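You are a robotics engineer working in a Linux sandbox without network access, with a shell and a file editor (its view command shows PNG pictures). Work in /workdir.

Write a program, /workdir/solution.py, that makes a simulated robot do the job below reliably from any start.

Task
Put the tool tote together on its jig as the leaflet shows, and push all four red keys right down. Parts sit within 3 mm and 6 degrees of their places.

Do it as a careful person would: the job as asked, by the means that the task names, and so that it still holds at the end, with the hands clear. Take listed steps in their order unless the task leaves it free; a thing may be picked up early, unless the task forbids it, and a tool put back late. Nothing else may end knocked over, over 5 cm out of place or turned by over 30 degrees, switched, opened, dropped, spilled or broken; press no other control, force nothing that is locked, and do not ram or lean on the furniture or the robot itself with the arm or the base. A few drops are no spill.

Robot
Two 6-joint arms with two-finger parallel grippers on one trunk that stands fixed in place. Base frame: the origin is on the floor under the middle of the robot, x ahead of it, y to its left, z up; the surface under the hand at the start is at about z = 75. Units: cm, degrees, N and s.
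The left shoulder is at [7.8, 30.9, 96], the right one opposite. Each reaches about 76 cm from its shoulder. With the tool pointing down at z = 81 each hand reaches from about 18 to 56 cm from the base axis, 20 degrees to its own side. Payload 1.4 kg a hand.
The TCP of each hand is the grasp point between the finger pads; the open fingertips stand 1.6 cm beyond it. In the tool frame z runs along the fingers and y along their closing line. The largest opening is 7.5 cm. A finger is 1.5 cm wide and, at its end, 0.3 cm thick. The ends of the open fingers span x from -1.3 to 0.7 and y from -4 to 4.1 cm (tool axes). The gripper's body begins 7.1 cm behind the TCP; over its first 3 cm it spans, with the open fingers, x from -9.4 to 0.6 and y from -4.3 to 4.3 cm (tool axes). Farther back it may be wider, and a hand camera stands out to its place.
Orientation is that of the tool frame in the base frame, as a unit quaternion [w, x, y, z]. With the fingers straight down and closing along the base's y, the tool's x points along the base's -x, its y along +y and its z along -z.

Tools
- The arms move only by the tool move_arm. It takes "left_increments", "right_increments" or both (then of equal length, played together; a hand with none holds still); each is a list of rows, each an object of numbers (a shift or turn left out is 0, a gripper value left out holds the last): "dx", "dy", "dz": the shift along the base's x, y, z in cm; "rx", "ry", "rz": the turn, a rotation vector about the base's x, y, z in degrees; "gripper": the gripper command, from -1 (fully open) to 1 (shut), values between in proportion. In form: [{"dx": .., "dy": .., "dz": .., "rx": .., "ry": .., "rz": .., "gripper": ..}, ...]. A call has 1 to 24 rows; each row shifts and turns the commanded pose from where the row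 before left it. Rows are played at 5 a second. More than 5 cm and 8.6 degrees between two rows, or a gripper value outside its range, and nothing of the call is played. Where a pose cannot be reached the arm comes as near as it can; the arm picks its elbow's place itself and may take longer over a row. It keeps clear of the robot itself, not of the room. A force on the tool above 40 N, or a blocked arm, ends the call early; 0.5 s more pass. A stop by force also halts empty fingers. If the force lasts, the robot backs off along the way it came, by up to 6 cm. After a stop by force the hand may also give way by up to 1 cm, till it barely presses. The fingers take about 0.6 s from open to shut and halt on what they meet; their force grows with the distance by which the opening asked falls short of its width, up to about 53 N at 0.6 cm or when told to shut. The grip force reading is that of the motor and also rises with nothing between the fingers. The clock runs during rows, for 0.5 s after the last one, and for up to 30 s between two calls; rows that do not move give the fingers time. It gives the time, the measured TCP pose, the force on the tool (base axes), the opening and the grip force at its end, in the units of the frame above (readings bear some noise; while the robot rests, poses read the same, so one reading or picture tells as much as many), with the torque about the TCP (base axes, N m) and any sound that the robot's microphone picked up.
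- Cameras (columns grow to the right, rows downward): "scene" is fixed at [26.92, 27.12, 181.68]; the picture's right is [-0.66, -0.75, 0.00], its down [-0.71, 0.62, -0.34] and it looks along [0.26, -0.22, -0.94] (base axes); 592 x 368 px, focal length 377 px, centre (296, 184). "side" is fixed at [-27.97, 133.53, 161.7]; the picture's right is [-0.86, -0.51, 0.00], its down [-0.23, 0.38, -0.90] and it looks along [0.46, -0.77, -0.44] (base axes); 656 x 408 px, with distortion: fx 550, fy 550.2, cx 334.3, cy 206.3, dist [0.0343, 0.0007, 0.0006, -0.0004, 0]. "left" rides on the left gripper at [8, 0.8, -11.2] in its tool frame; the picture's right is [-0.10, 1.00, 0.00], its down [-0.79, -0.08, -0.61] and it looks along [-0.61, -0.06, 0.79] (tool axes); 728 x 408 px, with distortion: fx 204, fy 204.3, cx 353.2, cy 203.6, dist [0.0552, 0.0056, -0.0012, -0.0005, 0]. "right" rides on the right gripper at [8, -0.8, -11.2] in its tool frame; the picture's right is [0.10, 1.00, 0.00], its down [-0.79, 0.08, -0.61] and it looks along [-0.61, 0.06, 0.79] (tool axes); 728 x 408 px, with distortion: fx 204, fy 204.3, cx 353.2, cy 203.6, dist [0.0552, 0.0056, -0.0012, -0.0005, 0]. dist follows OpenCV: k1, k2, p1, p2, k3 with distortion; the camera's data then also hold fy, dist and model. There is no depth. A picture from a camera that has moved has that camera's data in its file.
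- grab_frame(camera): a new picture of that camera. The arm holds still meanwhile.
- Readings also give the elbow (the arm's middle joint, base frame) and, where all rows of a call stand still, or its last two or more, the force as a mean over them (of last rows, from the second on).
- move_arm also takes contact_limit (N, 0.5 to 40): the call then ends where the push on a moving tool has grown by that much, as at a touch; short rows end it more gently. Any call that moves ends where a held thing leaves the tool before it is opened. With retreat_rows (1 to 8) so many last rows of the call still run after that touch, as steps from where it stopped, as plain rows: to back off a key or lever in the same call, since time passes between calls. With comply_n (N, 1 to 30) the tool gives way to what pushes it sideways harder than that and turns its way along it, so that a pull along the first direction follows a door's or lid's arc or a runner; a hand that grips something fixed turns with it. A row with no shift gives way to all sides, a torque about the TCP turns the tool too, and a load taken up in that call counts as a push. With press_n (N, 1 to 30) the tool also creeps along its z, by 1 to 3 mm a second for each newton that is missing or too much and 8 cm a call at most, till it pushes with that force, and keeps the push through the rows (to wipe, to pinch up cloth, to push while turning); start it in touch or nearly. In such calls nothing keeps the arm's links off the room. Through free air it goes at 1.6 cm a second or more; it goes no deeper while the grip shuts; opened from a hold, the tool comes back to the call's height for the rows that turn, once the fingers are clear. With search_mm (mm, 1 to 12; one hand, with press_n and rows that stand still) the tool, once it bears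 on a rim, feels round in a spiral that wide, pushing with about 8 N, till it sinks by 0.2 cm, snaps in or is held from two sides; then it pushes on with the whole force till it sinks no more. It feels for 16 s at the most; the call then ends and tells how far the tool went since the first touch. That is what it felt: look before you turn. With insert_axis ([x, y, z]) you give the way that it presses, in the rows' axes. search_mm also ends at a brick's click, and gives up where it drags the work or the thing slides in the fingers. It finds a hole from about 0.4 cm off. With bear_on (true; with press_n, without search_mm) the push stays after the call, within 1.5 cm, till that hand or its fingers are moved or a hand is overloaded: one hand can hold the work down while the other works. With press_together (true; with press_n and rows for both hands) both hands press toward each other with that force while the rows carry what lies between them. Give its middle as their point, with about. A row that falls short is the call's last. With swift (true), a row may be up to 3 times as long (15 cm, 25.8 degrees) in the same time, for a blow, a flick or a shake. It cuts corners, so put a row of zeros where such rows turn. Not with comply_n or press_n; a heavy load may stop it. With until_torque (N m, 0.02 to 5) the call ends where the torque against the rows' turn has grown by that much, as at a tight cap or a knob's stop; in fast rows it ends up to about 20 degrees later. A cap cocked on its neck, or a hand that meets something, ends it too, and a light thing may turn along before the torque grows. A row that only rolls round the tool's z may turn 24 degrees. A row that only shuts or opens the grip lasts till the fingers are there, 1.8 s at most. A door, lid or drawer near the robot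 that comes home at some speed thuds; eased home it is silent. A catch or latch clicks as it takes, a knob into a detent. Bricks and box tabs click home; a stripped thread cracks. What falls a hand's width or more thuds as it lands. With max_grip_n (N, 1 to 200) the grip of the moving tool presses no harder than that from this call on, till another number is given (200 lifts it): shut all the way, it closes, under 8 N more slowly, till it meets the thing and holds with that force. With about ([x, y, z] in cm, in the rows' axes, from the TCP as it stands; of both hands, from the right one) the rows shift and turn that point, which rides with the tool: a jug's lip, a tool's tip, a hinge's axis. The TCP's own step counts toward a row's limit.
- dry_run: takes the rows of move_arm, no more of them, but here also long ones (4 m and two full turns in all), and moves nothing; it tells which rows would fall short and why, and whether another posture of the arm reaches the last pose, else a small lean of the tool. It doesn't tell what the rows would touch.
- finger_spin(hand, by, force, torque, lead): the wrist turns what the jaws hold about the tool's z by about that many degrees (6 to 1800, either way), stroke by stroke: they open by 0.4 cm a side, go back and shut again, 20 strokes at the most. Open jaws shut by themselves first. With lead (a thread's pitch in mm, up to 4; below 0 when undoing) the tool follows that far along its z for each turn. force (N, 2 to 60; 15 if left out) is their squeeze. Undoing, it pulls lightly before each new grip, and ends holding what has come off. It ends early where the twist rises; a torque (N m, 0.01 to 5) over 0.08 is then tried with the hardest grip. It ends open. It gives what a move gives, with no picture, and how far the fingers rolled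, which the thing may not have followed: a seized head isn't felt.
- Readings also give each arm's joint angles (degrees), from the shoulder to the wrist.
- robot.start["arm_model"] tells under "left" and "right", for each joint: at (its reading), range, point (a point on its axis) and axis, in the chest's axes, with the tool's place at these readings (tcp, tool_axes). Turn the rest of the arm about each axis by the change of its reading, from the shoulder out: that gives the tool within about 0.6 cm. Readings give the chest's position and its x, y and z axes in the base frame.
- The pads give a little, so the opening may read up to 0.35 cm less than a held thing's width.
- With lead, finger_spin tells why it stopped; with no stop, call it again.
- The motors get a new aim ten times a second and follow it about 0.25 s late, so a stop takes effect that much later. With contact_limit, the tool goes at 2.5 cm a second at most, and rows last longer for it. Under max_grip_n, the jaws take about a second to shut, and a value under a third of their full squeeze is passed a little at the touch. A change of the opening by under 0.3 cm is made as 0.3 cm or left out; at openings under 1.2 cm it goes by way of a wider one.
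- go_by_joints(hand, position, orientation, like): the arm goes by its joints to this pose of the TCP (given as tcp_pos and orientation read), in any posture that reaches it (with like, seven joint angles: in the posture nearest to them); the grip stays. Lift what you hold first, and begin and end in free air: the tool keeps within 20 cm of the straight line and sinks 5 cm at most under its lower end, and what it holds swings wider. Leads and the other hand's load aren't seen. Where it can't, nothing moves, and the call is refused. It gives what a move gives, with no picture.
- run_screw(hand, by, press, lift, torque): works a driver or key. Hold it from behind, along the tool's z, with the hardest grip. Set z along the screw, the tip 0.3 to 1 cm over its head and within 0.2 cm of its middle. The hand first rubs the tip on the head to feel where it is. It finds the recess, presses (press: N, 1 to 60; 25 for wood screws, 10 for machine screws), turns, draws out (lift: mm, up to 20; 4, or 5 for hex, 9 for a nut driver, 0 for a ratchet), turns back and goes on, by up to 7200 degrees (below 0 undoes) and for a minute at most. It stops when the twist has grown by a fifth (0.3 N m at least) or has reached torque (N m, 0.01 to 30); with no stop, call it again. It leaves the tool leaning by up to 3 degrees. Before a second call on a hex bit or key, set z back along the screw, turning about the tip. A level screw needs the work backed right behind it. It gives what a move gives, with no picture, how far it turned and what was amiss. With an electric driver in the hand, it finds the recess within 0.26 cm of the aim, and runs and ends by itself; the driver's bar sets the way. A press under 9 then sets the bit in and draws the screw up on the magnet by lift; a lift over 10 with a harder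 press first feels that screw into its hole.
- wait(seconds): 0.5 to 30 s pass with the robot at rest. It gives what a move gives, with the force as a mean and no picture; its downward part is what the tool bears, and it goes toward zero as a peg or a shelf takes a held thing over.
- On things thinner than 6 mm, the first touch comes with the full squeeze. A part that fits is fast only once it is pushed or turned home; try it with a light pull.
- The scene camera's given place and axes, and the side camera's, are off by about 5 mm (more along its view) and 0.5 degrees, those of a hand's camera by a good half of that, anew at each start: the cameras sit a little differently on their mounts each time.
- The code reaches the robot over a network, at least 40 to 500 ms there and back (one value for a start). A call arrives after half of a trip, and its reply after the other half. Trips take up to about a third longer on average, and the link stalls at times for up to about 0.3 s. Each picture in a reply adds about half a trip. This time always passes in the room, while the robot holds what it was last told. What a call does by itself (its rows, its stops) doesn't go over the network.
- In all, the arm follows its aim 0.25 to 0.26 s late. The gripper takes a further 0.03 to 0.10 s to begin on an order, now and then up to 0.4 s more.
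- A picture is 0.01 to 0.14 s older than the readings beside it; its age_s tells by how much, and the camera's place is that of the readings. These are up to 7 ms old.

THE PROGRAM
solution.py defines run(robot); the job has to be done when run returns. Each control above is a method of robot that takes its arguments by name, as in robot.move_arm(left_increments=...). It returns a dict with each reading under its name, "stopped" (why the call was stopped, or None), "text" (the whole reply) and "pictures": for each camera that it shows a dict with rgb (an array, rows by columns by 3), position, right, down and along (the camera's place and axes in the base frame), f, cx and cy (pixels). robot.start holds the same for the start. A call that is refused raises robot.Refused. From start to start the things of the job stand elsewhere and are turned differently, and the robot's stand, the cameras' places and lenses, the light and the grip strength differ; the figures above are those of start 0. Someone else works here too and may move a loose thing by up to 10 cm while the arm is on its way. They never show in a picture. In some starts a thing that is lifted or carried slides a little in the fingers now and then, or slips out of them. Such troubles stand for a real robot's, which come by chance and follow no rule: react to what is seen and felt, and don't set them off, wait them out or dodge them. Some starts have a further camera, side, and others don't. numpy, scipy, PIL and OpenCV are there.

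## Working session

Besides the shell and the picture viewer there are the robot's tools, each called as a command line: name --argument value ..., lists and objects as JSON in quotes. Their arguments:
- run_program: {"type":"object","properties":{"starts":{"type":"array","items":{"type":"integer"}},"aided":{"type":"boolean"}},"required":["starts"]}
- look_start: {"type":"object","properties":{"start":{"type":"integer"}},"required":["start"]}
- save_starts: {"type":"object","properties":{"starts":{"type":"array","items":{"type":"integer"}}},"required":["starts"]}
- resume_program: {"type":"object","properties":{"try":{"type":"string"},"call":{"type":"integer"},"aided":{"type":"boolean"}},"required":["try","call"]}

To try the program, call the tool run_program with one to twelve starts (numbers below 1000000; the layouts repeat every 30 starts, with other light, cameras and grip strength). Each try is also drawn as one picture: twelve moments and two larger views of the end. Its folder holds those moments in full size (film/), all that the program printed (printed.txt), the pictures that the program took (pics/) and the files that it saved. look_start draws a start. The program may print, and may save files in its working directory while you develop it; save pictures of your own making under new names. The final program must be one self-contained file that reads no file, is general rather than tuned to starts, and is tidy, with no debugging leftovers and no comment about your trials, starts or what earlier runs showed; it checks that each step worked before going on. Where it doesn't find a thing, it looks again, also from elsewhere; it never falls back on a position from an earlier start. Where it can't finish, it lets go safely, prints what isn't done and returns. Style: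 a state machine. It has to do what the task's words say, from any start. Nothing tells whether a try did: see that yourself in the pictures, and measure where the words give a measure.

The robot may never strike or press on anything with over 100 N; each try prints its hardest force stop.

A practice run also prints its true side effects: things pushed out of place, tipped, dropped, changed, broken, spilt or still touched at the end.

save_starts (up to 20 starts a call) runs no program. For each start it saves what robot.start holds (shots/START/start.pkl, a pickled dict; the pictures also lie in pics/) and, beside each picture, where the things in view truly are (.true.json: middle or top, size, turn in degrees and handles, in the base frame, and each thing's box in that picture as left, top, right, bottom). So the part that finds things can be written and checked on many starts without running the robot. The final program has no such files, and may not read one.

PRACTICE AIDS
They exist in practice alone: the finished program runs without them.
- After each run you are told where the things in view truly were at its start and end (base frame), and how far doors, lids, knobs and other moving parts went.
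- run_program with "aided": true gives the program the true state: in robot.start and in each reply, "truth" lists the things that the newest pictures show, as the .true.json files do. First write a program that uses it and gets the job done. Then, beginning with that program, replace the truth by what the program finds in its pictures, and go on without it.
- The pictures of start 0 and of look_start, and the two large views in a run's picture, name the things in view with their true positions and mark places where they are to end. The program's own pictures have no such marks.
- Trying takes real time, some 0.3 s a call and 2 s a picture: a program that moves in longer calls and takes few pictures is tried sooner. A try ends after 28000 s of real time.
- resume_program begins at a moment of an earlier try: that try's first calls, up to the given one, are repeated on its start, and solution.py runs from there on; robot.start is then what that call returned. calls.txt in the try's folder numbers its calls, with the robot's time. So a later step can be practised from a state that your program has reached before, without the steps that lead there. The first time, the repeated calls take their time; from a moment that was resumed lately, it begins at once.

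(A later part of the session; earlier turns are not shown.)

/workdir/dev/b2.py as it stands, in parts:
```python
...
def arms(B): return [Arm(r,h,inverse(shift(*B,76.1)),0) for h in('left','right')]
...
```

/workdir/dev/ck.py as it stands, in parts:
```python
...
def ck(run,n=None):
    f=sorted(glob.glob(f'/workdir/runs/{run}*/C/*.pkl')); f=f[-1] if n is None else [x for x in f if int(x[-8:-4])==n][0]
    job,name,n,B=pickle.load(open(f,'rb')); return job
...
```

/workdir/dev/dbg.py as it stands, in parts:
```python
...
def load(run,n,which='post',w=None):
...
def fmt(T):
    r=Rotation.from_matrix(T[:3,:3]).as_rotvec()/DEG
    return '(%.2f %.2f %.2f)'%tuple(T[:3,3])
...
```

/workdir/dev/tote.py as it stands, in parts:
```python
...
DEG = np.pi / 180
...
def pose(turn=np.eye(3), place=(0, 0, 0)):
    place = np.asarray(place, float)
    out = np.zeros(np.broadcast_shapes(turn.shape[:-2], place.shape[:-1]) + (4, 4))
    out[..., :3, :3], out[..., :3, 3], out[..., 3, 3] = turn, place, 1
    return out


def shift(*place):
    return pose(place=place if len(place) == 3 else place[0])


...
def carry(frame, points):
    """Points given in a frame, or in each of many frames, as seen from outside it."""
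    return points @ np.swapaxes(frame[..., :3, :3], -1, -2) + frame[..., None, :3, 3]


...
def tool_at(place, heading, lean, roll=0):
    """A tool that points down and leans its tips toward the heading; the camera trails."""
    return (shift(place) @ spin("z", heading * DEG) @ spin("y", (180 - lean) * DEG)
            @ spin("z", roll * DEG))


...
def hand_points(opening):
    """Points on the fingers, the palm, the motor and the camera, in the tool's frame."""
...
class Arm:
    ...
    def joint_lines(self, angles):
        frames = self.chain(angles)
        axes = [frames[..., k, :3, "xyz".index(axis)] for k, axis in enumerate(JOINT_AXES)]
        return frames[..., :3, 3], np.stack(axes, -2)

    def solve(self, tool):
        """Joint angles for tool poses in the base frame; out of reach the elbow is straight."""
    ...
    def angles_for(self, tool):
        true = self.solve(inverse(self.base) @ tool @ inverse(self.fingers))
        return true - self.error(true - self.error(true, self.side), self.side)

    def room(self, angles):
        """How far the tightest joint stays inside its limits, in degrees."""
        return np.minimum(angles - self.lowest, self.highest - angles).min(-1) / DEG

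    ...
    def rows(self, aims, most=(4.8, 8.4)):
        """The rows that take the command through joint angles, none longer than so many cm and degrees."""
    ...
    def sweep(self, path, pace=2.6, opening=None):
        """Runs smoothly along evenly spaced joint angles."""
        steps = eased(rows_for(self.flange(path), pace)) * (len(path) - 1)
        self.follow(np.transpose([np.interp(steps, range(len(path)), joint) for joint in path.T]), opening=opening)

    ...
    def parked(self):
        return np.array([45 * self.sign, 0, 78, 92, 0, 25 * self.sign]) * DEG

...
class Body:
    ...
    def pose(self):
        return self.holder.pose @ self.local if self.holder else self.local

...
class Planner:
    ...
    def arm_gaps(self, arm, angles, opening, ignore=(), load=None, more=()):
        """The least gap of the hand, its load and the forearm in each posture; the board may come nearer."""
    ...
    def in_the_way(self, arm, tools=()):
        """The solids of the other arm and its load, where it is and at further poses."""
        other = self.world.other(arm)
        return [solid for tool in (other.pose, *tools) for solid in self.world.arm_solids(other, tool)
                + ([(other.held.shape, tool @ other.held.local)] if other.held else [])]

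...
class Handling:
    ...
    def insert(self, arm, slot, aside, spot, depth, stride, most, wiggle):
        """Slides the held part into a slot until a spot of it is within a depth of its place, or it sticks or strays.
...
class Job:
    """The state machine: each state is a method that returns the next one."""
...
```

```bash
cd /workdir && grep -n "##\|!!\|==" runs/030_start10/log.txt | cut -c1-170 | sed -n 1,140p
```

```text
1:[0] == find_jig bottom t=0 (0.00 0.00 0.00 | 0.0 0.0 0.0) true(0.0 0.0 2.6 y-90 t0) est-true(0.00 0.00 0.05)
2:[3] == survey bottom t=6 (0.00 0.00 0.00 | 0.0 0.0 0.0) 
22:[24] == next_slot bottom t=39 (0.01 -0.01 0.01 | -0.0 -0.1 0.0) true(0.0 0.0 2.6 y-90 t0) est-true(0.00 -0.01 0.06)
23:[24] == fetch left end t=39
38:[35] == carry_over left end t=49
40:[39] == fit_end left end t=54
77:[69] == release left end t=90
81:[73] == check_fit left end t=95 (0.03 -0.01 -0.00 | 0.3 -0.0 0.3) true(0.0 10.7 7.3 y90 t0) est-true(0.03 -0.04 -0.00)
82:[73] == next_slot left end t=95 (0.03 -0.01 -0.00 | 0.3 -0.0 0.3) true(0.0 10.7 7.3 y90 t0) est-true(0.03 -0.04 -0.00)
83:[73] == fetch right end t=95
99:[90] == carry_over right end t=121
101:[94] == fit_end right end t=126
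136:[122] == release right end t=157
140:[126] == check_fit right end t=160 (0.09 0.10 -0.00 | 0.1 -0.0 0.2) true(0.0 -10.7 7.3 y-90 t0) est-true(0.09 0.09 -0.00)
141:[126] == next_slot right end t=160 (0.09 0.10 -0.00 | 0.1 -0.0 0.2) true(0.0 -10.7 7.3 y-90 t0) est-true(0.09 0.09 -0.00)
142:[126] == fetch left key of the bottom t=160
147:[135] == fetch left key of the bottom t=176
162:[146] == carry_over left key of the bottom t=188
164:[151] == fit_key left key of the bottom t=202
189:[171] == release left key of the bottom t=222
193:[175] == seat_key left key of the bottom t=226 (-0.01 0.06 0.10 | -0.3 -0.0 -0.2) true(0.0 12.2 3.6 y-90 t0) est-true(-0.01 -0.04 0.10)
203:[191] == check_fit left key of the bottom t=250 (-0.01 0.06 0.10 | -0.3 -0.0 -0.2) true(0.0 12.2 3.6 y-90 t0) est-true(-0.01 -0.04 0.10)
204:[191] == next_slot left key of the bottom t=250 (-0.01 0.06 0.10 | -0.3 -0.0 -0.2) true(0.0 12.2 3.6 y-90 t0) est-true(-0.01 -0.04 0.10)
205:[191] == fetch right key of the bottom t=250
209:[196] == fetch right key of the bottom t=262
224:[208] == relay right key of the bottom t=279
234:[221] == fetch right key of the bottom t=314
235:[221] ## right key of the bottom, fetch: no clear way for the left arm
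236:[221] == recover right key of the bottom t=314
238:[222] == next_slot right key of the bottom t=314
239:[222] == fetch right key of the bottom t=314
243:[227] == fetch right key of the bottom t=345
258:[239] == relay right key of the bottom t=364
269:[249] == fetch right key of the bottom t=377
274:[256] == fetch right key of the bottom t=397
286:[267] == relay right key of the bottom t=417
295:[277] == fetch right key of the bottom t=429
299:[282] == fetch right key of the bottom t=435
314:[294] == carry_over right key of the bottom t=449
316:[299] == fit_key right key of the bottom t=462
352:[326] == release right key of the bottom t=490
356:[330] == seat_key right key of the bottom t=494 (0.13 -0.07 0.16 | 0.1 -0.2 -0.0) true(0.1 -12.1 3.6 y91 t0) est-true(0.03 -0.07 0.16)
366:[345] == check_fit right key of the bottom t=521 (0.14 -0.07 0.15 | 0.1 -0.1 -0.0) true(0.1 -12.1 3.6 y90 t0) est-true(0.04 -0.07 0.15)
367:[345] == next_slot right key of the bottom t=521 (0.14 -0.07 0.15 | 0.1 -0.1 -0.0) true(0.1 -12.1 3.6 y90 t0) est-true(0.04 -0.07 0.15)
368:[345] == fetch far side t=521
382:[357] == carry_over far side t=542
384:[361] == fit_side far side t=552
391:[367] ## far side, fit_side: the right arm cannot reach that far
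392:[367] == recover far side t=560
396:[369] == fit_side far side t=560
402:[374] ## far side, fit_side: the right arm cannot reach that far
403:[374] == recover far side t=563
407:[376] == fit_side far side t=563
413:[381] ## far side, fit_side: the right arm cannot reach that far
414:[381] == recover far side t=565
419:[384] ## far side, recover: no place to put the side down
420:[384] == recover far side t=569
425:[386] == fit_side far side t=569
460:[412] ## far side, fit_side: the side has missed the way in
461:[412] == recover far side t=595
466:[414] == fit_side far side t=595
496:[437] == release far side t=623
500:[441] == check_fit far side t=627 (0.04 -0.07 0.02 | 0.1 0.0 0.4) true(5.0 -0.1 6.3 y-89 t0) est-true(0.04 0.03 0.02)
501:[441] == next_slot far side t=627 (0.04 -0.07 0.02 | 0.1 0.0 0.4) true(5.0 -0.1 6.3 y-89 t0) est-true(0.04 0.03 0.02)
502:[441] == fetch near side t=627
519:[459] == carry_over near side t=655
521:[463] == fit_side near side t=666
564:[496] == release near side t=707
568:[500] == check_fit near side t=710 (0.02 0.02 0.01 | -0.1 0.1 0.7) true(-5.0 0.0 6.3 y91 t0) est-true(0.02 0.02 0.01)
569:[500] == next_slot near side t=710 (0.02 0.02 0.01 | -0.1 0.1 0.7) true(-5.0 0.0 6.3 y91 t0) est-true(0.02 0.02 0.01)
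570:[500] == fetch right divider t=710
584:[514] == carry_over right divider t=731
586:[523] == fit_divider right divider t=770
626:[554] == release right divider t=799
630:[558] == check_fit right divider t=803 (0.04 -0.00 -0.01 | -0.1 0.2 -0.8) true(0.0 -3.5 6.2 y-1 t0) est-true(0.04 0.00 -0.01)
636:[568] == next_slot right divider t=818 (0.02 0.01 -0.03 | 0.1 -0.3 -0.4) true(0.0 -3.5 6.2 y-1 t0) est-true(0.01 0.01 -0.03)
637:[568] == fetch left divider t=818
650:[580] == carry_over left divider t=838
652:[584] == fit_divider left divider t=848
690:[612] ## left divider, fit_divider: the divider has missed the way in
691:[612] == recover left divider t=878
696:[614] == fit_divider left divider t=878
743:[650] == release left divider t=917
747:[654] == check_fit left divider t=921 (-0.07 0.05 0.02 | -0.4 0.1 -1.3) true(-0.1 3.6 6.2 y-1 t0) est-true(0.03 -0.03 0.02)
748:[654] == next_slot left divider t=921 (-0.07 0.05 0.02 | -0.4 0.1 -1.3) true(-0.1 3.6 6.2 y-1 t0) est-true(0.03 -0.03 0.02)
749:[654] == fetch handle t=921
751:[659] !! stopped in row 23 (left hand): the force on the tool passed its limit at 40 N (the readings are from after the stop); the commanded pose is now the measured 
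752:[659] ## handle, fetch: the left arm was stopped: stopped in row 23 (left hand): the force on the tool passed its limit at 40 N (the readings are from after the stop)
753:[659] == recover handle t=934
754:[660] !! stopped in row 1 (left hand): the force on the tool passed its limit at 40 N (the readings are from after the stop); the commanded pose is now the measured o
756:[661] == next_slot handle t=935
757:[661] == fetch handle t=935
760:[664] ## handle, fetch: a handle is no longer where it was
761:[664] == recover handle t=937
764:[666] == next_slot handle t=940
765:[666] == fetch handle t=940
769:[670] == fetch handle t=950
785:[682] == carry_over handle t=965
787:[685] == fit_handle handle t=971
822:[717] ## handle, fit_handle: the handle does not go in
823:[717] == recover handle t=1014
828:[720] == relay handle t=1017
841:[736] == fetch handle t=1040
845:[739] == fetch handle t=1045
859:[749] == carry_over handle t=1058
861:[752] == fit_handle handle t=1064
908:[796] == regrip handle t=1116
922:[813] == push_handle handle t=1139
957:[843] == release handle t=1174
961:[847] == check_fit handle t=1177 (0.08 -0.15 0.02 | 0.1 -0.2 -0.2) true(0.0 -0.1 12.2 y-90 t0) est-true(0.08 -0.05 0.02)
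962:[847] == next_slot handle t=1177 (0.08 -0.15 0.02 | 0.1 -0.2 -0.2) true(0.0 -0.1 12.2 y-90 t0) est-true(0.08 -0.05 0.02)
963:[847] == fetch left key of the handle t=1177
968:[854] == fetch left key of the handle t=1194
982:[864] == relay left key of the handle t=1208
993:[873] == fetch left key of the handle t=1217
997:[876] == fetch left key of the handle t=1238
1014:[891] == relay left key of the handle t=1267
1035:[911] ## left key of the handle, relay: no clear way for the left arm
1036:[911] == recover left key of the handle t=1267
1039:[912] == relay left key of the handle t=1267
1060:[932] ## left key of the handle, relay: no clear way for the left arm
1061:[932] == recover left key of the handle t=1267
1064:[933] == relay left key of the handle t=1267
1085:[953] ## left key of the handle, relay: no clear way for the left arm
1086:[953] == recover left key of the handle t=1267
1089:[954] == relay left key of the handle t=1267
1110:[974] ## left key of the handle, relay: no clear way for the left arm
1111:[974] == recover left key of the handle t=1267
1114:[975] == relay left key of the handle t=1267
1135:[995] ## left key of the handle, relay: no clear way for the left arm
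1136:[995] == recover left key of the handle t=1267
1139:[996] == relay left key of the handle t=1267
1160:[1016] ## left key of the handle, relay: no clear way for the left arm
1161:[1016] == recover left key of the handle t=1267
1164:[1017] == relay left key of the handle t=1267
1185:[1037] ## left key of the handle, relay: no clear way for the left arm
1186:[1037] == recover left key of the handle t=1267
1189:[1038] == relay left key of the handle t=1267
1210:[1058] ## left key of the handle, relay: no clear way for the left arm
1211:[1058] == recover left key of the handle t=1267
```

```bash
cd /workdir && sed -n '745,770p' runs/030_start10/log.txt | cut -c1-260; echo ...; sed -n '985,1040p' runs/030_start10/log.txt | cut -c1-220; ls runs/030_start10; sed -n 655,668p runs/030_start10/calls.txt | cut -c1-300
```

```text
[653] look left fit 0.65 0.5s bottom:0.86 end:0.59 end:0.78 side:0.55 side:0.61 divider:0.78 divider:0.45
[654] look right fit 0.77 0.3s bottom:0.89 end:0.81 end:0.54 side:0.54 side:0.78 divider:0.45 key:0.97
[654] == check_fit left divider t=921 (-0.07 0.05 0.02 | -0.4 0.1 -1.3) true(-0.1 3.6 6.2 y-1 t0) est-true(0.03 -0.03 0.02)
[654] == next_slot left divider t=921 (-0.07 0.05 0.02 | -0.4 0.1 -1.3) true(-0.1 3.6 6.2 y-1 t0) est-true(0.03 -0.03 0.02)
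[654] == fetch handle t=921
[656]  travel r (-27.52 -47.91 26.93) miss (-0.08 0.00 0.16 | -0.2 0.0 0.2) room 6
[659] !! stopped in row 23 (left hand): the force on the tool passed its limit at 40 N (the readings are from after the stop); the commanded pose is now the measured one ["left joints allow a turn about the tool's z of: [0.0, -60.0]", 'stops so far: 1, the har
[659] ## handle, fetch: the left arm was stopped: stopped in row 23 (left hand): the force on the tool passed its limit at 40 N (the readings are from after the stop); the commanded pose is now the measured one
[659] == recover handle t=934
[660] !! stopped in row 1 (left hand): the force on the tool passed its limit at 40 N (the readings are from after the stop); the commanded pose is now the measured one ["left joints allow a turn about the tool's z of: [0.0, -60.0]", 'stops so far: 2, the hard
[661] look left fit 0.20 0.2s 
[661] == next_slot handle t=935
[661] == fetch handle t=935
[663]  travel l (-5.19 51.23 12.26) miss (0.19 0.25 -0.62 | -0.4 -0.1 0.3) room 8
[664] look left fit 0.18 0.3s 
[664] ## handle, fetch: a handle is no longer where it was
[664] == recover handle t=937
[666] look left fit 0.78 0.1s 
[666]  find handle (-6.53 44.22 0.88) [0.01 0.01 1.  ] yaw -173 true(-6.6 44.2 0.8 y7 t0) est-true(0.07 0.02 0.08)
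[666] == next_slot handle t=940
[666] == fetch handle t=940
[669]  travel l (-5.24 37.56 12.11) miss (-0.03 0.04 -0.34 | 0.7 -0.9 -0.2) room 23
[670] look left fit 0.73 0.2s key:0.75
[670]  find handle (-6.55 44.24 0.83) [-0.01 -0.01  1.  ] yaw 7 true(-6.6 44.2 0.8 y7 t0) est-true(0.05 0.04 0.03)
[670] == fetch handle t=950
[672]  travel l (-8.62 44.00 4.42) miss (0.18 0.08 -0.39 | 0.4 0.5 0.5) room 43
...
[869]  recapture right key False 0.56
[869]  watch key at (-13.03 -9.13 -10.03 | -102.3 -19.8 89.3) inhand (-0.02 0.00 -0.00 | 0.0 0.0 0.0) true(-12.9 2.9 2.8 y-111 t90) est-true(-0.01 -0.05 0.01)
[870]  slide r  to (-14.70 2.52 3.02) miss (0.09 0.16 0.04 | 0.1 0.0 0.4) F [ 1. -0.  2.]
[871] look right fit 0.77 0.3s bottom:0.73 end:0.68 side:0.89 handle:1.00 key:0.30 key:0.53
[871]  recapture right key False 0.53
[871]  watch key at (-13.13 -9.22 -10.97 | -102.4 -19.4 89.0) inhand (-0.03 0.01 0.00 | 0.1 0.0 0.0) true(-13.0 2.8 1.9 y-111 t90) est-true(-0.00 -0.05 -0.04)
[872]  slide r T to (-14.71 2.53 2.37) miss (-0.05 -0.07 -0.09 | -0.2 -0.3 -0.2) F [-1. -1.  0.]
[873]  grip r 2.13 -> 2.12
[873] == fetch left key of the handle t=1217
[875]  travel l (-1.79 28.56 5.72) miss (0.36 0.16 0.05 | -1.1 1.3 -0.4) room 27
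[876] look left fit 0.91 0.2s bottom:0.95 end:1.00
[876]  find key (-5.48 23.30 0.60) [-0.  1.  0.] yaw 107 true(-5.5 23.3 0.7 y107 t90) est-true(0.02 0.00 -0.10)
[876] == fetch left key of the handle t=1238
[880]  travel l (-4.93 23.47 4.25) miss (0.68 -0.02 0.48 | -0.0 -0.6 0.1) room 21
[881] look left fit 0.79 0.3s bottom:0.77 end:0.93 handle:0.55 key:0.72 key:0.95
[881]  confirm key (-5.46 23.31 0.61) true(-5.5 23.3 0.7 y107 t90) est-true(0.04 0.01 -0.09)
[882]  slide l  to (-4.92 23.47 4.26) miss (0.61 -0.21 0.46 | -0.2 -1.0 0.1) F [-9.  2.  1.]
[883]  slide l  to (-4.92 23.47 4.26) miss (0.41 -0.07 0.28 | -0.1 -0.9 0.1) F [-2.  1.  0.]
[884]  slide l  to (-5.13 23.41 1.77) miss (0.37 0.01 -0.05 | -0.2 -0.6 -0.2) F [-5.  1.  2.]
[885] look left fit 0.77 0.3s bottom:0.78 end:0.81 key:0.64 key:0.92
[885]  confirm key (-5.44 23.31 0.61) true(-5.5 23.3 0.7 y111 t90) est-true(0.06 0.01 -0.09)
[886]  slide l  to (-5.11 23.41 1.77) miss (0.21 0.00 -0.08 | 0.2 -0.2 0.2) F [-6.  0.  1.]
[887]  slide l  to (-5.11 23.41 1.77) miss (0.15 0.06 -0.07 | 0.0 -0.1 0.1) F [-2. -0.  1.]
[888]  slide l  to (-5.11 23.41 1.77) miss (0.07 -0.01 -0.08 | 0.0 -0.3 -0.1) F [-2.  2.  2.]
[889]  grip l 0 -> 5.08
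[889]  took left key merit 0.98 open 7.4 [28]
[890]  slide l  to (-4.97 23.25 4.01) miss (-0.23 0.10 0.37 | -0.0 0.1 0.0) F [ 7.  0. -2.]
[891] look left fit 0.80 0.3s bottom:0.85 end:0.92 handle:0.67 key:0.64 key:0.84
[891]  watch key at (-5.25 11.08 -10.48 | 89.3 12.5 13.7) inhand (0.02 0.00 0.01 | 0.0 -0.0 -0.2) true(-5.2 23.0 2.5 y-8 t90) est-true(0.08 0.06 -0.17)
[891] == relay left key of the handle t=1267
[892]  dry left hand would fall short: row 22 (row 22: the arm would meet the other arm; short by 2.0 cm and 0.0 degrees; no clear 
[893]  dry left hand would fall short: row 22 (row 22: the arm would meet the other arm; short by 1.9 cm and 0.0 degrees; no clear 
[894]  dry left hand would fall short: row 22 (row 22: the arm would meet the other arm; short by 3.7 cm and 0.0 degrees; no clear 
[895]  dry left hand would fall short: row 22 (row 22: the arm would meet the other arm; short by 3.0 cm and 0.0 degrees; no clear 
[896]  dry left hand would fall short: row 22 (row 22: the arm would meet the other arm; short by 2.9 cm and 0.0 degrees; no clear 
[897]  dry left hand would fall short: row 22 (row 22: the arm would meet the other arm; short by 2.1 cm and 0.0 degrees; no clear 
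[898]  dry left hand would fall short: row 22 (row 22: the arm would meet the other arm; short by 3.0 cm and 0.0 degrees; no clear 
[899]  dry left hand would fall short: row 22 (row 22: the arm would meet the other arm; short by 2.8 cm and 0.0 degrees; no clear 
[900]  dry left hand would fall short: row 22 (row 22: the arm would meet the other arm; short by 2.1 cm and 0.0 degrees; no clear 
[901]  dry left hand would fall short: row 22 (row 22: the arm would meet the other arm; short by 3.0 cm and 0.0 degrees; no clear 
[902]  dry left hand would fall short: row 22 (row 22: the arm would meet the other arm; short by 2.9 cm and 0.0 degrees; no clear 
[903]  dry left hand would fall short: row 22 (row 22: the arm would meet the other arm; short by 2.2 cm and 0.0 degrees; no clear 
[904]  dry left hand would fall short: row 22 (row 22: the arm would meet the other arm; short by 3.8 cm and 0.0 degrees; no clear 
[905]  dry left hand would fall short: row 22 (row 22: the arm would meet the other arm; short by 1.9 cm and 0.0 degrees; no clear 
[906]  dry left hand would fall short: row 22 (row 22: the arm would meet the other arm; short by 3.0 cm and 0.0 degrees; no clear 
[907]  dry left hand would fall short: row 22 (row 22: the arm would meet the other arm; short by 2.2 cm and 0.0 degrees; no clear 
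[908]  dry left hand would fall short: row 20, 21, 22 (row 20: the arm would meet the other arm; short by 0.4 cm and 1.0 degrees; n
[909]  dry left hand would fall short: row 14, 15, 16, 17, 18, 22 (row 14: the arm would meet the other arm; short by 0.6 cm and 2.
[910]  dry left hand would fall short: row 22 (row 22: the arm would meet the other arm; short by 2.9 cm and 0.0 degrees; no clear 
[911]  dry left hand would fall short: row 22 (row 22: the arm would meet the other arm; short by 2.1 cm and 0.0 degrees; no clear 
[911] ## left key of the handle, relay: no clear way for the left arm
[911] == recover left key of the handle t=1267
[912] look left fit 0.73 0.3s bottom:0.81 end:0.63 handle:0.00 key:0.36 key:0.81
[912]  watch key at (-5.24 11.09 -10.48 | 89.3 12.4 13.9) inhand (0.02 -0.00 0.00 | 0.0 -0.2 -0.3) true(-5.2 23.0 2.5 y-6 t90) est-true(0.09 0.06 -0.15)
[912] == relay left key of the handle t=1267
[913]  dry left hand would fall short: row 22 (row 22: the arm would meet the other arm; short by 2.1 cm and 0.0 degrees; no clear 
C
K.pkl
L
calls.txt
film
film.png
log.txt
pics
printed.txt
solution.py
655 922.4 s dry_run
656 926.8 s move_arm
657 927.1 s dry_run
658 928.5 s move_arm
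659 934.1 s move_arm
660 935.0 s move_arm
661 935.0 s grab_frame
662 935.7 s dry_run
663 937.3 s move_arm
664 937.4 s grab_frame
665 939.6 s move_arm
666 939.7 s grab_frame
667 941.9 s dry_run
668 947.4 s move_arm
```

```bash
cd /workdir && cat dev/ck.py dev/ov.py dev/c8.py dev/ed.py; ls dev; du -sh runs; df -h . | tail -1
```

```text
import sys,glob; sys.path.insert(0,'/workdir/dev')
from dbg import *
def ck(run,n=None):
    f=sorted(glob.glob(f'/workdir/runs/{run}*/C/*.pkl')); f=f[-1] if n is None else [x for x in f if int(x[-8:-4])==n][0]
    job,name,n,B=pickle.load(open(f,'rb')); return job
def why(pl,arm,goal,opening=None):
    load=carry(arm.held.local,arm.held.shape.outline) if arm.held else None; widest=max(arm.opening,opening or 0)
    for level in (-9,3,6,9,12,15,18,21,25):
        legs=pl.way(arm,goal,level,widest,load)
        print(level,'up',pl.arm_gaps(arm,legs[0],arm.opening,load=load).round(1)[:12],'across %.1f'%pl.arm_gaps(arm,legs[1],widest,load=load).min(),'down',pl.arm_gaps(arm,legs[2],opening or arm.opening,load=load).round(1)[-12:])
"""ov.py run n[,scale (centred on held part)|,x,y,scale|,X,Y,Z,scale] ...  -> v/a.png   (n: call number; suffix r = raw, p = before the fit)"""
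import sys; sys.path.insert(0,'/workdir/dev')
from dbg import *
import glob
run=glob.glob('/workdir/runs/'+sys.argv[1]+'*')[0]; ims=[]; W,H=728,408
for a in sys.argv[2:]:
    q=a.split(','); n=int(q[0].rstrip('rp')); have=sorted(int(f[-8:-4]) for f in glob.glob(run+'/L/0*.pkl')+glob.glob(run+'/L/1*.pkl')); n=max([h for h in have if h<=n] or have[:1])
    w,arm,v,d=load(run,n,'pre' if 'p' in q[0] else 'post')
    if len(q) in (2,5):
        c=centre_of([a.held for a in w.arms if a.held][0])[None,:3,3] if len(q)==2 else np.array([[float(t) for t in q[1:4]]])
        x,y=np.array([727,407])-v.project(c)[0]; sc=float(q[-1])
    else: x,y,sc=[float(t) for t in q[1:]] if len(q)>1 else (363.5,203.5,1)
    M=np.array([[-sc,0,W/2-.5+sc*(727-x)],[0,-sc,H/2-.5+sc*(407-y)]],float)
    im=cv2.warpAffine(np.ascontiguousarray((255*(v.rgb[:,:,::-1]/255.)**.7).astype(np.uint8)),M,(W,H),flags=cv2.INTER_CUBIC)
    if 'r' not in q[0]:
        so=w.solids(arm); wh,k,X_,u,nn=v.edges(so,range(len(so)-1))
        for p,i in zip((u@M[:,:2].T+M[:,2]).round().astype(int),wh):
            c=(0,255,0) if i>=len(w.fixed) else (255,255,0)
            if sc>1.5: cv2.circle(im,tuple(map(int,p)),1,c,-1)
            elif 0<=p[0]<W and 0<=p[1]<H: im[p[1],p[0]]=c
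    cv2.putText(im,f'{n} {arm.name}',(5,15),0,0.5,(0,255,255),1); ims.append(im)
if len(ims)>1 and len(ims)%2: ims.append(ims[0]*0)
cv2.imwrite('/workdir/v/a.png',np.vstack([np.hstack(ims[i:i+2]) for i in range(0,len(ims),2)]))
"""sequential planner test"""
import sys; sys.path.insert(0,'dev')
from c6 import *
def best(j,k,parts):
    j.slot=s=j.slots[k]; arm=j.arm; pl=j.planner
    holds=[h for h in s.holds if pl.merit(arm,s.way@h,0.0,j.world.parts)>0]
    plans=pl.plan(parts,arm,holds)
    if not plans: return None,'NONE'+str([tuple(p.pose[:2,3].round()) for p in parts]).replace('np.float64','')
    g,place=max(plans,key=lambda p:p[0].merit)
    li=[i for i,h in enumerate(KINDS[g.part.name].lifts) if h is g.hold]
    return g.part,'(%.0f,%.0f)'%tuple(g.part.pose[:2,3])+('D' if place is None else 'R%d'%li[0])+':%.1f'%g.merit
for i in (map(int,sys.argv[1:]) if len(sys.argv)>1 else range(30)):
    j=job_for(i); P_=j.world.parts; t=time.time(); out=[]
    keys=P_[8:]
    for p in keys:
        pts=carry(p.pose,p.shape.outline)
        if ((np.abs(pts[:,0])<7.4)&(pts[:,1]<17.8)).any(): out.append('clear '+best(j,3,[p])[1])
    fit(j,1,P_[1]); fit(j,2,P_[2])
    for k in (3,4,9,10,11):
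        if k==9:
            for a,p in zip((5,6,7,8),(4,3,5,6)): fit(j,a,P_[p])
        p,s=best(j,k,P_[7:8] if k==9 else [q for q in keys if not q.slot]); out.append(s)
        if p: fit(j,k,p)
    print(i,*out,'%.0fs'%(time.time()-t),flush=True)
def sub(f,a,b,n=1):
    f='/workdir/src/'+[x for x in sorted(__import__('os').listdir('/workdir/src')) if x.startswith(f)][0] if f[0].isdigit() else f
    s=open(f).read(); assert a in s,(f,a); open(f,'w').write(s.replace(a,b) if n==0 else s.replace(a,b,n))
def cut(f,start,end,new):
    f='/workdir/src/'+[x for x in sorted(__import__('os').listdir('/workdir/src')) if x.startswith(f)][0] if f[0].isdigit() else f
    s=open(f).read(); i=s.index(start); e=s.index(end,i+1) if end else len(s); open(f,'w').write(s[:i]+new+s[e:])
__pycache__
a1.py
a10.py
a2.py
a3.py
a4.py
a5.py
a6.py
a7.py
a8.py
a9.py
arm.py
b1.py
b2.py
b3.py
b4.py
b5.py
ba.pkl
ba.py
ba2.py
build.py
c1.py
c2.py
c3.py
c4.py
c5.py
c6.py
c7.py
c8.py
c9.py
ck.py
d1.py
d2.py
d3.py
d4.py
d5.py
dbg.py
e1.py
e2.py
e3.py
e4.py
e5.py
e6.py
ed.py
edge.py
ex.py
f1.py
fing.py
fix.py
geo.py
grip.pkl
grip.py
kin.py
model.py
ov.py
sheet.py
sl.py
tones.pkl
tote.py
w.py
zo.py
zoom.py
16G	runs
/dev/vda        252G   17G   65G  21% /
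```

```bash
cd /workdir && cat > dev/g1.py <<'E'
import sys; sys.path.insert(0,'dev')
from ck import *
for n in (654,659,661):
    try: j=ck('030_start10',n)
    except Exception as e: print(n,e); continue
    a=j.world.arms[0]
    print(n,'pose',fmt(a.pose),'z',a.pose[:3,2],'x',a.pose[:3,0],'angles',a.angles/DEG,'force',a.force,'base',fmt(a.reading))
    pts=carry(a.pose,hand_points(a.opening)); print(' hand range',pts.min(0),pts.max(0))
    print(' joints',carry(a.base,a.joint_lines(a.angles)[0]))
    print(' base',fmt(a.base))
import pickle
f=open('runs/030_start10/K.pkl','rb'); K=[]
while True:
    try: K.append(pickle.load(f))
    except EOFError: break
print(len(K))
E
OMP_NUM_THREADS=1 python dev/g1.py; grep -n "^\[659\]\|^\[660\]" runs/030_start10/log.txt | cut -c1-600; python dev/ov.py 030_start10 654 661r 664r 666
```

```text
654 pose (-0.48 3.92 11.96) z [ 0.63 -0.02 -0.78] x [-0.78  0.01 -0.63] angles [-37.91  34.87  70.86  35.38 -22.35 -33.14] force [ 0.3  0.5 -0.8] base (50.62 0.40 90.06)
 hand range [-16.84  -0.41  10.21] [ 3.42  8.37 31.31]
 joints [[-43.03  31.98  15.47]
 [-41.52  30.69  19.56]
 [-29.97  21.01  41.25]
 [-11.02   5.83  34.45]
 [ -7.35   2.97  28.7 ]
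 [ -7.35   2.97  28.7 ]]
 base (-48.69 2.92 -76.77)
659 pose (4.23 57.58 19.01) z [ 0.37  0.06 -0.93] x [-0.03 -1.   -0.07] angles [ 35.28  57.39  14.76  82.82   9.28 -56.29] force [ 1.6  1.4 -1.8] base (55.30 57.11 95.92)
 hand range [-5.41 45.98 15.97] [ 8.6  66.97 38.  ]
 joints [[-43.03  31.98  15.47]
 [-41.42  33.07  19.58]
 [-23.18  45.46  34.1 ]
 [ -3.42  58.91  42.15]
 [ -0.77  60.74  35.49]
 [ -0.77  60.74  35.49]]
 base (-48.69 2.92 -76.77)
661 pose (3.68 57.05 17.17) z [ 0.32  0.02 -0.95] x [-0.03 -1.   -0.03] angles [ 35.22  59.43  14.39  84.72   9.28 -56.21] force [ 2.   1.8 -1.3] base (54.76 56.67 93.97)
 hand range [-5.04 45.88 14.33] [ 8.2  66.59 36.24]
 joints [[-43.03  31.98  15.47]
 [-41.42  33.07  19.58]
 [-22.75  45.73  33.31]
 [ -2.79  59.29  40.65]
 [ -0.49  60.88  33.8 ]
 [ -0.49  60.88  33.8 ]]
 base (-48.69 2.92 -76.77)
467
751:[659] !! stopped in row 23 (left hand): the force on the tool passed its limit at 40 N (the readings are from after the stop); the commanded pose is now the measured one ["left joints allow a turn about the tool's z of: [0.0, -60.0]", 'stops so far: 1, the hardest at 40 N', 'stopped in row 23 (left hand): the force on the tool passed its limit at 40 N (the readings are from after the stop); the commanded pose is now the measured one']
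752:[659] ## handle, fetch: the left arm was stopped: stopped in row 23 (left hand): the force on the tool passed its limit at 40 N (the readings are from after the stop); the commanded pose is now the measured one
753:[659] == recover handle t=934
754:[660] !! stopped in row 1 (left hand): the force on the tool passed its limit at 40 N (the readings are from after the stop); the commanded pose is now the measured one ["left joints allow a turn about the tool's z of: [0.0, -60.0]", 'stops so far: 2, the hardest at 40 N', 'stopped in row 1 (left hand): the force on the tool passed its limit at 40 N (the readings are from after the stop); the commanded pose is now the measured one']
```

View /workdir/v/a.png

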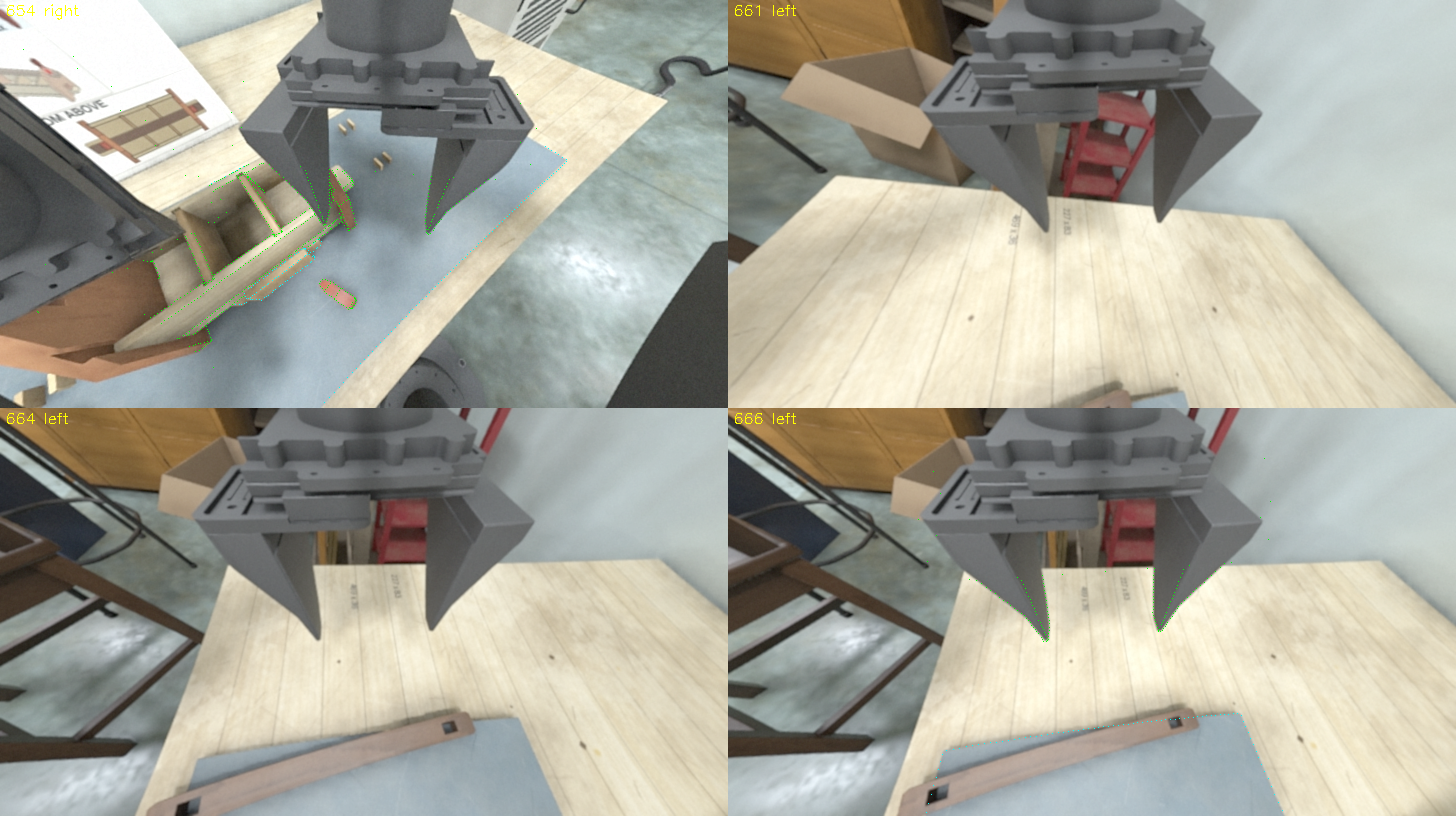

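```bash
cd /workdir && cat > dev/g1.py <<'E'
import sys; sys.path.insert(0,'dev')
from ck import *
import pickle,glob
R=[]
for fn in glob.glob('runs/0[23]*/K.pkl'):
    f=open(fn,'rb')
    while True:
        try: k=pickle.load(f)
        except EOFError: break
        if len(k)>9 and not (k[8] and k[8][0]): R.append((k[1][2]/DEG,np.linalg.norm(k[3]),k[9][:,2].min()/DEG))
R=np.array(R); print(len(R))
for a,b in ((0,17),(17,20),(20,25),(25,30),(30,40),(40,60),(60,90),(90,180)):
    m=(R[:,0]>=a)&(R[:,0]<b); print(a,b,m.sum(),np.percentile(R[m,1],[50,90,100]) if m.any() else '', ((R[:,2]>=a)&(R[:,2]<b)).sum())
j=ck('030_start10',873); a=j.world.arms[1]; pl=j.planner
print(fmt(a.pose),a.angles/DEG,a.room(a.angles),a.opening,a.lowest/DEG,a.highest/DEG)
foot=a.pose
for slant in (0 * Z, -0.3 * X, 0.3 * Y, -0.3 * Y, 0.3 * X, -foot[:3, 2]):
    rungs = a.angles_for(shift(np.outer(np.arange(0, 26, 0.8), Z + slant)) @ foot)
    rungs = np.clip(rungs, np.minimum(a.lowest, rungs[0]), np.maximum(a.highest, rungs[0]))
    print(pl.arm_gaps(a, rungs, a.opening, load=np.zeros((0,3)), more=pl.in_the_way(a))[:12])
for p in j.world.parts[8:]: print(fmt(p.pose),p.pose[2,:3],p.known)
print(a.pose)
E
OMP_NUM_THREADS=1 python dev/g1.py
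```

```text
3438
0 17 110 [ 4.07  9.82 12.35] 202
17 20 10 [ 5.45 11.61 12.22] 23
20 25 28 [ 7.09 12.21 13.31] 43
25 30 57 [ 5.8  12.46 13.21] 70
30 40 171 [ 4.4  11.01 13.83] 204
40 60 762 [ 2.95  8.56 12.72] 862
60 90 1455 [ 2.27  5.95 10.17] 1333
90 180 845 [ 2.08  4.73 36.38] 701
(-14.58 2.68 2.47) [ 38.39  30.95 118.46 -14.68  -6.5   64.38] 38.795364757550864 2.12 [-144.    -84.     15.    -70.22  -84.01 -114.  ] [169.   114.   157.25  97.78  83.99 114.  ]
[ 0.35 -0.17 -0.14  0.46  1.05  1.64  2.24  3.    3.    3.    3.    3.  ]
[ 0.35 -0.11 -0.03  0.62  1.27  1.92  2.56  3.    3.    3.    3.    3.  ]
[ 0.35 -0.34 -0.44  0.05  0.76  1.37  2.06  3.    3.    3.    3.    3.  ]
[ 0.35 -0.01  0.17  0.91  1.66  2.4   3.    3.    3.    3.    3.    3.  ]
[ 0.35 -0.23 -0.24  0.29  0.83  1.37  1.91  2.86  3.    3.    3.    3.  ]
[0.35 0.04 1.41 2.78 3.   3.   3.   3.   3.   3.   3.   3.  ]
(0.04 12.11 3.67) [-0.    0.01  1.  ] True
(0.12 -12.15 3.68) [0.   0.01 1.  ] True
(-5.49 23.29 0.70) [ 0.01  1.   -0.01] True
(-12.87 3.16 1.34) [-0.74 -0.67 -0.  ] True
[[ -0.85   0.25   0.46 -14.58]
 [  0.49   0.7    0.52   2.68]
 [ -0.19   0.67  -0.71   2.47]
 [  0.     0.     0.     1.  ]]
```

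```bash
cd /workdir && grep -h " dry" runs/0[23]*/log.txt | grep -o "would meet [a-z' ]*" | sort | uniq -c; grep -c "robot's body" runs/0[23]*/log.txt | grep -v ":0"; grep -n "##\|== fetch\|== relay" runs/030_start7/log.txt | cut -c1-150 | sed -n 1,50p
```

```text
    250 would meet the other arm
    181 would meet the robot's body
runs/022_start1/log.txt:3
runs/024_start25/log.txt:1
runs/030_start7/log.txt:180
23:[24] == fetch left end t=38
83:[74] == fetch right end t=94
143:[130] == fetch left key of the bottom t=160
148:[137] == fetch left key of the bottom t=173
218:[204] == fetch right key of the bottom t=253
222:[209] == fetch right key of the bottom t=263
237:[222] == relay right key of the bottom t=283
246:[232] == fetch right key of the bottom t=294
251:[241] == fetch right key of the bottom t=312
272:[261] ## right key of the bottom, fetch: no clear way for the right arm
276:[263] == fetch right key of the bottom t=326
280:[266] == fetch right key of the bottom t=328
301:[286] ## right key of the bottom, fetch: no clear way for the right arm
305:[288] == fetch right key of the bottom t=342
309:[291] == fetch right key of the bottom t=348
321:[299] == relay right key of the bottom t=361
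330:[309] == fetch right key of the bottom t=371
334:[314] == fetch right key of the bottom t=375
355:[334] ## right key of the bottom, fetch: no clear way for the right arm
359:[336] == fetch right key of the bottom t=390
363:[339] == fetch right key of the bottom t=392
384:[359] ## right key of the bottom, fetch: no clear way for the right arm
388:[361] == fetch right key of the bottom t=406
392:[364] == fetch right key of the bottom t=412
407:[375] == relay right key of the bottom t=428
416:[385] == fetch right key of the bottom t=437
420:[390] == fetch right key of the bottom t=444
441:[410] ## right key of the bottom, fetch: no clear way for the right arm
445:[412] == fetch right key of the bottom t=457
449:[415] == fetch right key of the bottom t=459
470:[435] ## right key of the bottom, fetch: no clear way for the right arm
474:[437] == fetch right key of the bottom t=473
479:[442] == fetch right key of the bottom t=486
495:[454] == relay right key of the bottom t=506
504:[465] == fetch right key of the bottom t=524
509:[474] == fetch right key of the bottom t=540
573:[535] == fetch far side t=618
634:[589] == fetch near side t=689
699:[646] == fetch right divider t=769
767:[703] == fetch left divider t=832
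839:[763] == fetch handle t=901
844:[771] == fetch handle t=919
955:[871] == fetch left key of the handle t=1049
960:[879] == fetch left key of the handle t=1067
973:[889] == relay left key of the handle t=1085
983:[899] == fetch left key of the handle t=1096
988:[908] == fetch left key of the handle t=1117
1046:[961] == fetch right key of the handle t=1182
1050:[965] == fetch right key of the handle t=1189
1062:[975] == relay right key of the handle t=1202
```

View /workdir/start0/pics/000_side.png

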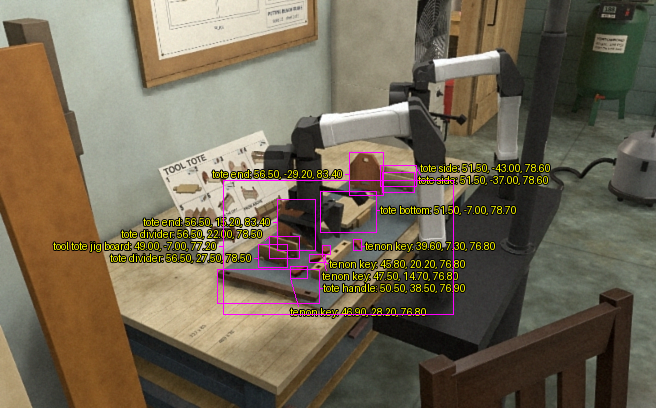

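```bash
cd /workdir && cat > solution.py <<'E'
import os; os.environ['OMP_NUM_THREADS']='1'
import sys; sys.path.insert(0,'/workdir/dev')
from tote import *
import pickle
def run(robot):
    job=Job(robot); R=[]
    for arm in job.world.arms: arm.sweep(np.linspace(arm.angles, arm.parked(), 5))
    rnd=np.random.default_rng(1)
    while len(R)<500:
        arm=job.world.arms[rnd.integers(2)]
        tool=tool_at((rnd.uniform(26,42),rnd.uniform(-22,22),rnd.uniform(77,92)),rnd.uniform(-110,110),rnd.uniform(-12,60),0)
        q=arm.solve(tool)
        if arm.room(q)<0: continue
        t=robot.dry_run(**{arm.name+'_increments':arm.rows(np.linspace(arm.angles,q,9)[1:],(99,180))})['text']
        R.append((arm.name,q,tool,t,arm.joint_lines(q)[0]))
    pickle.dump(R,open('/workdir/dev/probe.pkl','wb'))
    print([r[3] for r in R if 'body' in r[3]][:2], sum('body' in r[3] for r in R))
E
```

```text
(no output)
```

run_program --starts '[7]' --aided true

```text
start 7: the program ran to its end; ended at 39 s after 502 calls; force stops 0; side effects: none; picture: runs/031_start7/film.png
truly, at the start (base frame, cm): tote end middle [51.5, -24.2, 83.4], turned -90.0 degrees; tote handle middle [48.3, 44.4, 76.9], turned 145.0 degrees; tote end middle [51.5, 20.2, 83.4], turned 90.0 degrees; tenon key middle [30.8, 28.6, 76.8], turned -109.0 degrees; tote side middle [46.5, -32.0, 78.6], turned 0.0 degrees; tenon key middle [39.2, 25.6, 76.8], turned -86.0 degrees; tote side middle [46.5, -38.0, 78.6], turned 180.0 degrees; tenon key middle [31.2, 21.9, 76.8], turned 91.0 degrees; tote divider middle [51.5, 27.0, 78.5], turned 0.0 degrees; tenon key middle [26.8, 18.5, 76.8], turned -9.0 degrees; tote divider middle [51.5, 32.5, 78.5], turned 0.0 degrees; tote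 bottom middle [46.5, -2.0, 78.7], turned -90.0 degrees; tool tote jig board middle [44.0, -2.0, 77.2], turned -90.0 degrees
truly, at the end (base frame, cm): tote end middle [51.5, -24.2, 83.4], turned -90.0 degrees; tote handle middle [48.3, 44.4, 76.9], turned 145.0 degrees; tote end middle [51.5, 20.2, 83.4], turned 90.0 degrees; tenon key middle [30.8, 28.6, 76.8], turned -109.0 degrees; tote side middle [46.5, -32.0, 78.6], turned 0.0 degrees; tenon key middle [39.2, 25.6, 76.8], turned -86.0 degrees; tote side middle [46.5, -38.0, 78.6], turned 180.0 degrees; tenon key middle [31.2, 21.9, 76.8], turned 91.0 degrees; tote divider middle [51.5, 27.0, 78.5], turned 0.0 degrees; tenon key middle [26.8, 18.5, 76.8], turned -9.0 degrees; tote divider middle [51.5, 32.5, 78.5], turned 0.0 degrees
["left hand would fall short: row 8 (row 8: the arm would meet the robot's body; short by 0.3 cm and 0.0 degrees; no clear posture reaches the last pose from here; it does with the tool turned by [-10.0, 9.0, -7.0] degrees about the base axes)", "right hand would fall short: row 8 (row 8: the arm would meet the robot's body; short by 0.8 cm and 1.0 degrees; no clear posture reaches the last pose from here; it does with the tool turned by [-1.0, 14.0, -5.0] degrees about the base axes)"] 19
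```

```bash
cd /workdir && cat > dev/g2.py <<'E'
import sys; sys.path.insert(0,'dev')
from tote import *
import pickle
np.set_printoptions(precision=1,suppress=True,linewidth=200)
R=pickle.load(open('dev/probe.pkl','rb'))
from collections import Counter
import re
print(Counter(tuple(sorted(set(re.findall(r"would meet the [a-z']* [a-z]*|out of reach|joint",r[3])))) for r in R))
H=hand_points(7.5)
rows=[]
for n,q,tool,t,J in R:
    p=carry(tool,H); k=p[:,0].argmin()
    rows.append(('body' in t,n,p[k],J[2],J[3],J[4],q/DEG,tool[:3,3]))
rows.sort(key=lambda r:r[2][0])
for r in rows:
    if r[0] or r[2][0]<13: print(int(r[0]),r[1][0],'rear',r[2],'elbow',r[3],'j4',r[4],'wr',r[5],'sw %.0f'%r[6][0])
E
python dev/g2.py | head -70
```

```text
Counter({(): 481, ("would meet the robot's body",): 19})
1 r rear [ 9.8 16.9 83.3] elbow [ 11.4  -9.2 113.8] j4 [ 17.3  13.2 103.9] wr [17.9 15.4 96.9] sw 75
1 r rear [ 10.  -21.4  85.2] elbow [ -3.  -37.1 118.7] j4 [ 13.2 -24.2 104.3] wr [ 17.5 -20.9  99.2] sw 39
1 r rear [10.  19.1 81.5] elbow [ 11.   -4.4 106.8] j4 [ 15.6  19.7 100.7] wr [15.8 20.7 93.4] sw 79
1 r rear [10.  18.4 82.7] elbow [ 12.7  -6.9 110.6] j4 [ 19.2  15.9 102.1] wr [19.9 18.3 95.2] sw 74
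1 l rear [10.6 -4.1 85.1] elbow [ 10.5  16.5 119.4] j4 [ 17.5  -4.2 106.8] wr [17.3 -3.5 99.5] sw -71
0 l rear [10.6 11.1 86.6] elbow [  6.9  28.7 122.4] j4 [ 17.8  13.5 105.5] wr [20.1 10.2 99.3] sw -54
1 r rear [10.7 -3.  83.9] elbow [  8.9 -22.9 121.8] j4 [ 15.4  -6.6 103.7] wr [17.3 -1.8 98.3] sw 68
1 l rear [11.  20.1 84.6] elbow [ -0.7  34.4 120.4] j4 [ 15.1  24.1 103.7] wr [19.2 21.4 98.1] sw -33
0 r rear [ 11.5 -15.6  87.1] elbow [  7.1 -29.  122.4] j4 [ 20.8 -17.5 104.6] wr [ 23.2 -15.5  97.9] sw 40
0 l rear [11.7 18.5 94.6] elbow [  2.7  31.8 121.8] j4 [ 22.6  21.  110.7] wr [ 24.7  19.9 103.7] sw -28
1 r rear [11.8 -3.9 83.9] elbow [ 12.4 -21.1 120.8] j4 [ 22.4  -7.2 102.3] wr [22.9 -6.4 95. ] sw 54
1 r rear [11.9 -2.2 80.8] elbow [ 10.6 -17.5 119.9] j4 [14.6 -6.7 97.4] wr [16.8 -1.  93.2] sw 70
1 l rear [12.   8.7 82.5] elbow [  9.7  23.4 121.8] j4 [ 17.   10.2 101.6] wr [18.   8.4 94.5] sw -61
0 r rear [12.  17.7 91.2] elbow [ 14.6  -7.2 110. ] j4 [ 23.5  16.4 109.4] wr [ 23.6  16.7 102. ] sw 69
1 l rear [12.1  4.5 85. ] elbow [ 13.1  20.6 120.5] j4 [ 23.7   6.7 102.3] wr [24.4  5.8 95. ] sw -53
0 r rear [12.2 -1.3 87.5] elbow [ 11.4 -21.1 121. ] j4 [ 21.8  -3.9 105.7] wr [23.3 -1.6 98.8] sw 59
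0 r rear [ 12.3 -14.1  95.7] elbow [  3.6 -32.2 121.9] j4 [ 21.  -16.  113.5] wr [ 23.5 -13.8 106.9] sw 43
0 r rear [ 12.4 -16.7  96.2] elbow [  4.6 -31.3 122.1] j4 [ 22.  -15.4 113.1] wr [ 24.2 -13.4 106.3] sw 42
1 l rear [ 12.4 -14.4  83.4] elbow [ 14.8   9.  112.3] j4 [ 23.7 -12.2 101.8] wr [ 23.7 -12.3  94.4] sw -67
0 r rear [12.5 14.2 92.7] elbow [ 12.2 -12.4 116.4] j4 [ 20.5  11.1 112.4] wr [ 21.5  14.  105.7] sw 71
0 l rear [12.5 10.5 87.1] elbow [  8.3  26.8 122.3] j4 [ 19.3  11.3 105.8] wr [21.8  7.8 99.7] sw -54
0 r rear [12.5  5.6 90.3] elbow [  9.8 -20.5 121.1] j4 [ 18.4   1.  111. ] wr [ 19.6   4.  104.4] sw 68
0 l rear [12.6 -3.9 96.1] elbow [ 12.7  18.3 119.8] j4 [ 24.7  -2.7 112.4] wr [ 25.6  -4.2 105.2] sw -60
0 l rear [ 12.6 -15.   91.8] elbow [ 12.5   9.3 113.6] j4 [ 20.1 -14.7 113.1] wr [ 20.3 -15.3 105.7] sw -72
0 r rear [12.8 -5.5 97.4] elbow [  8.7 -26.1 122.3] j4 [ 22.3  -6.1 115.2] wr [ 24.   -3.5 108.4] sw 56
1 r rear [12.8 -6.4 81.4] elbow [ 11.7 -21.5 121.1] j4 [ 19.9  -9.4 100.5] wr [22.1 -6.2 94.3] sw 56
1 r rear [12.9 19.5 86.2] elbow [ 14.7  -7.4 110.3] j4 [ 23.5  15.5 104.5] wr [23.1 14.5 97.2] sw 69
1 l rear [13.  14.3 86.1] elbow [ 12.5  25.3 121.7] j4 [ 25.1  16.1 101.9] wr [26.4 15.2 94.6] sw -36
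1 r rear [13.2  6.7 84.4] elbow [ 14.2 -13.4 116.6] j4 [ 23.6   5.7 103.2] wr [24.1  6.9 95.9] sw 64
1 l rear [13.3 17.2 82.1] elbow [  7.4  28.5 122.4] j4 [ 15.5  19.7 100.2] wr [18.6 16.3 94.4] sw -47
1 l rear [14.6  9.4 85.3] elbow [  8.7  26.1 122.3] j4 [ 18.8  11.4 104.4] wr [20.2  9.3 97.4] sw -56
1 l rear [15.3 15.  81.6] elbow [  9.9  26.7 122.2] j4 [ 20.9  17.2 101.6] wr [23.7 14.9 95.1] sw -41
```

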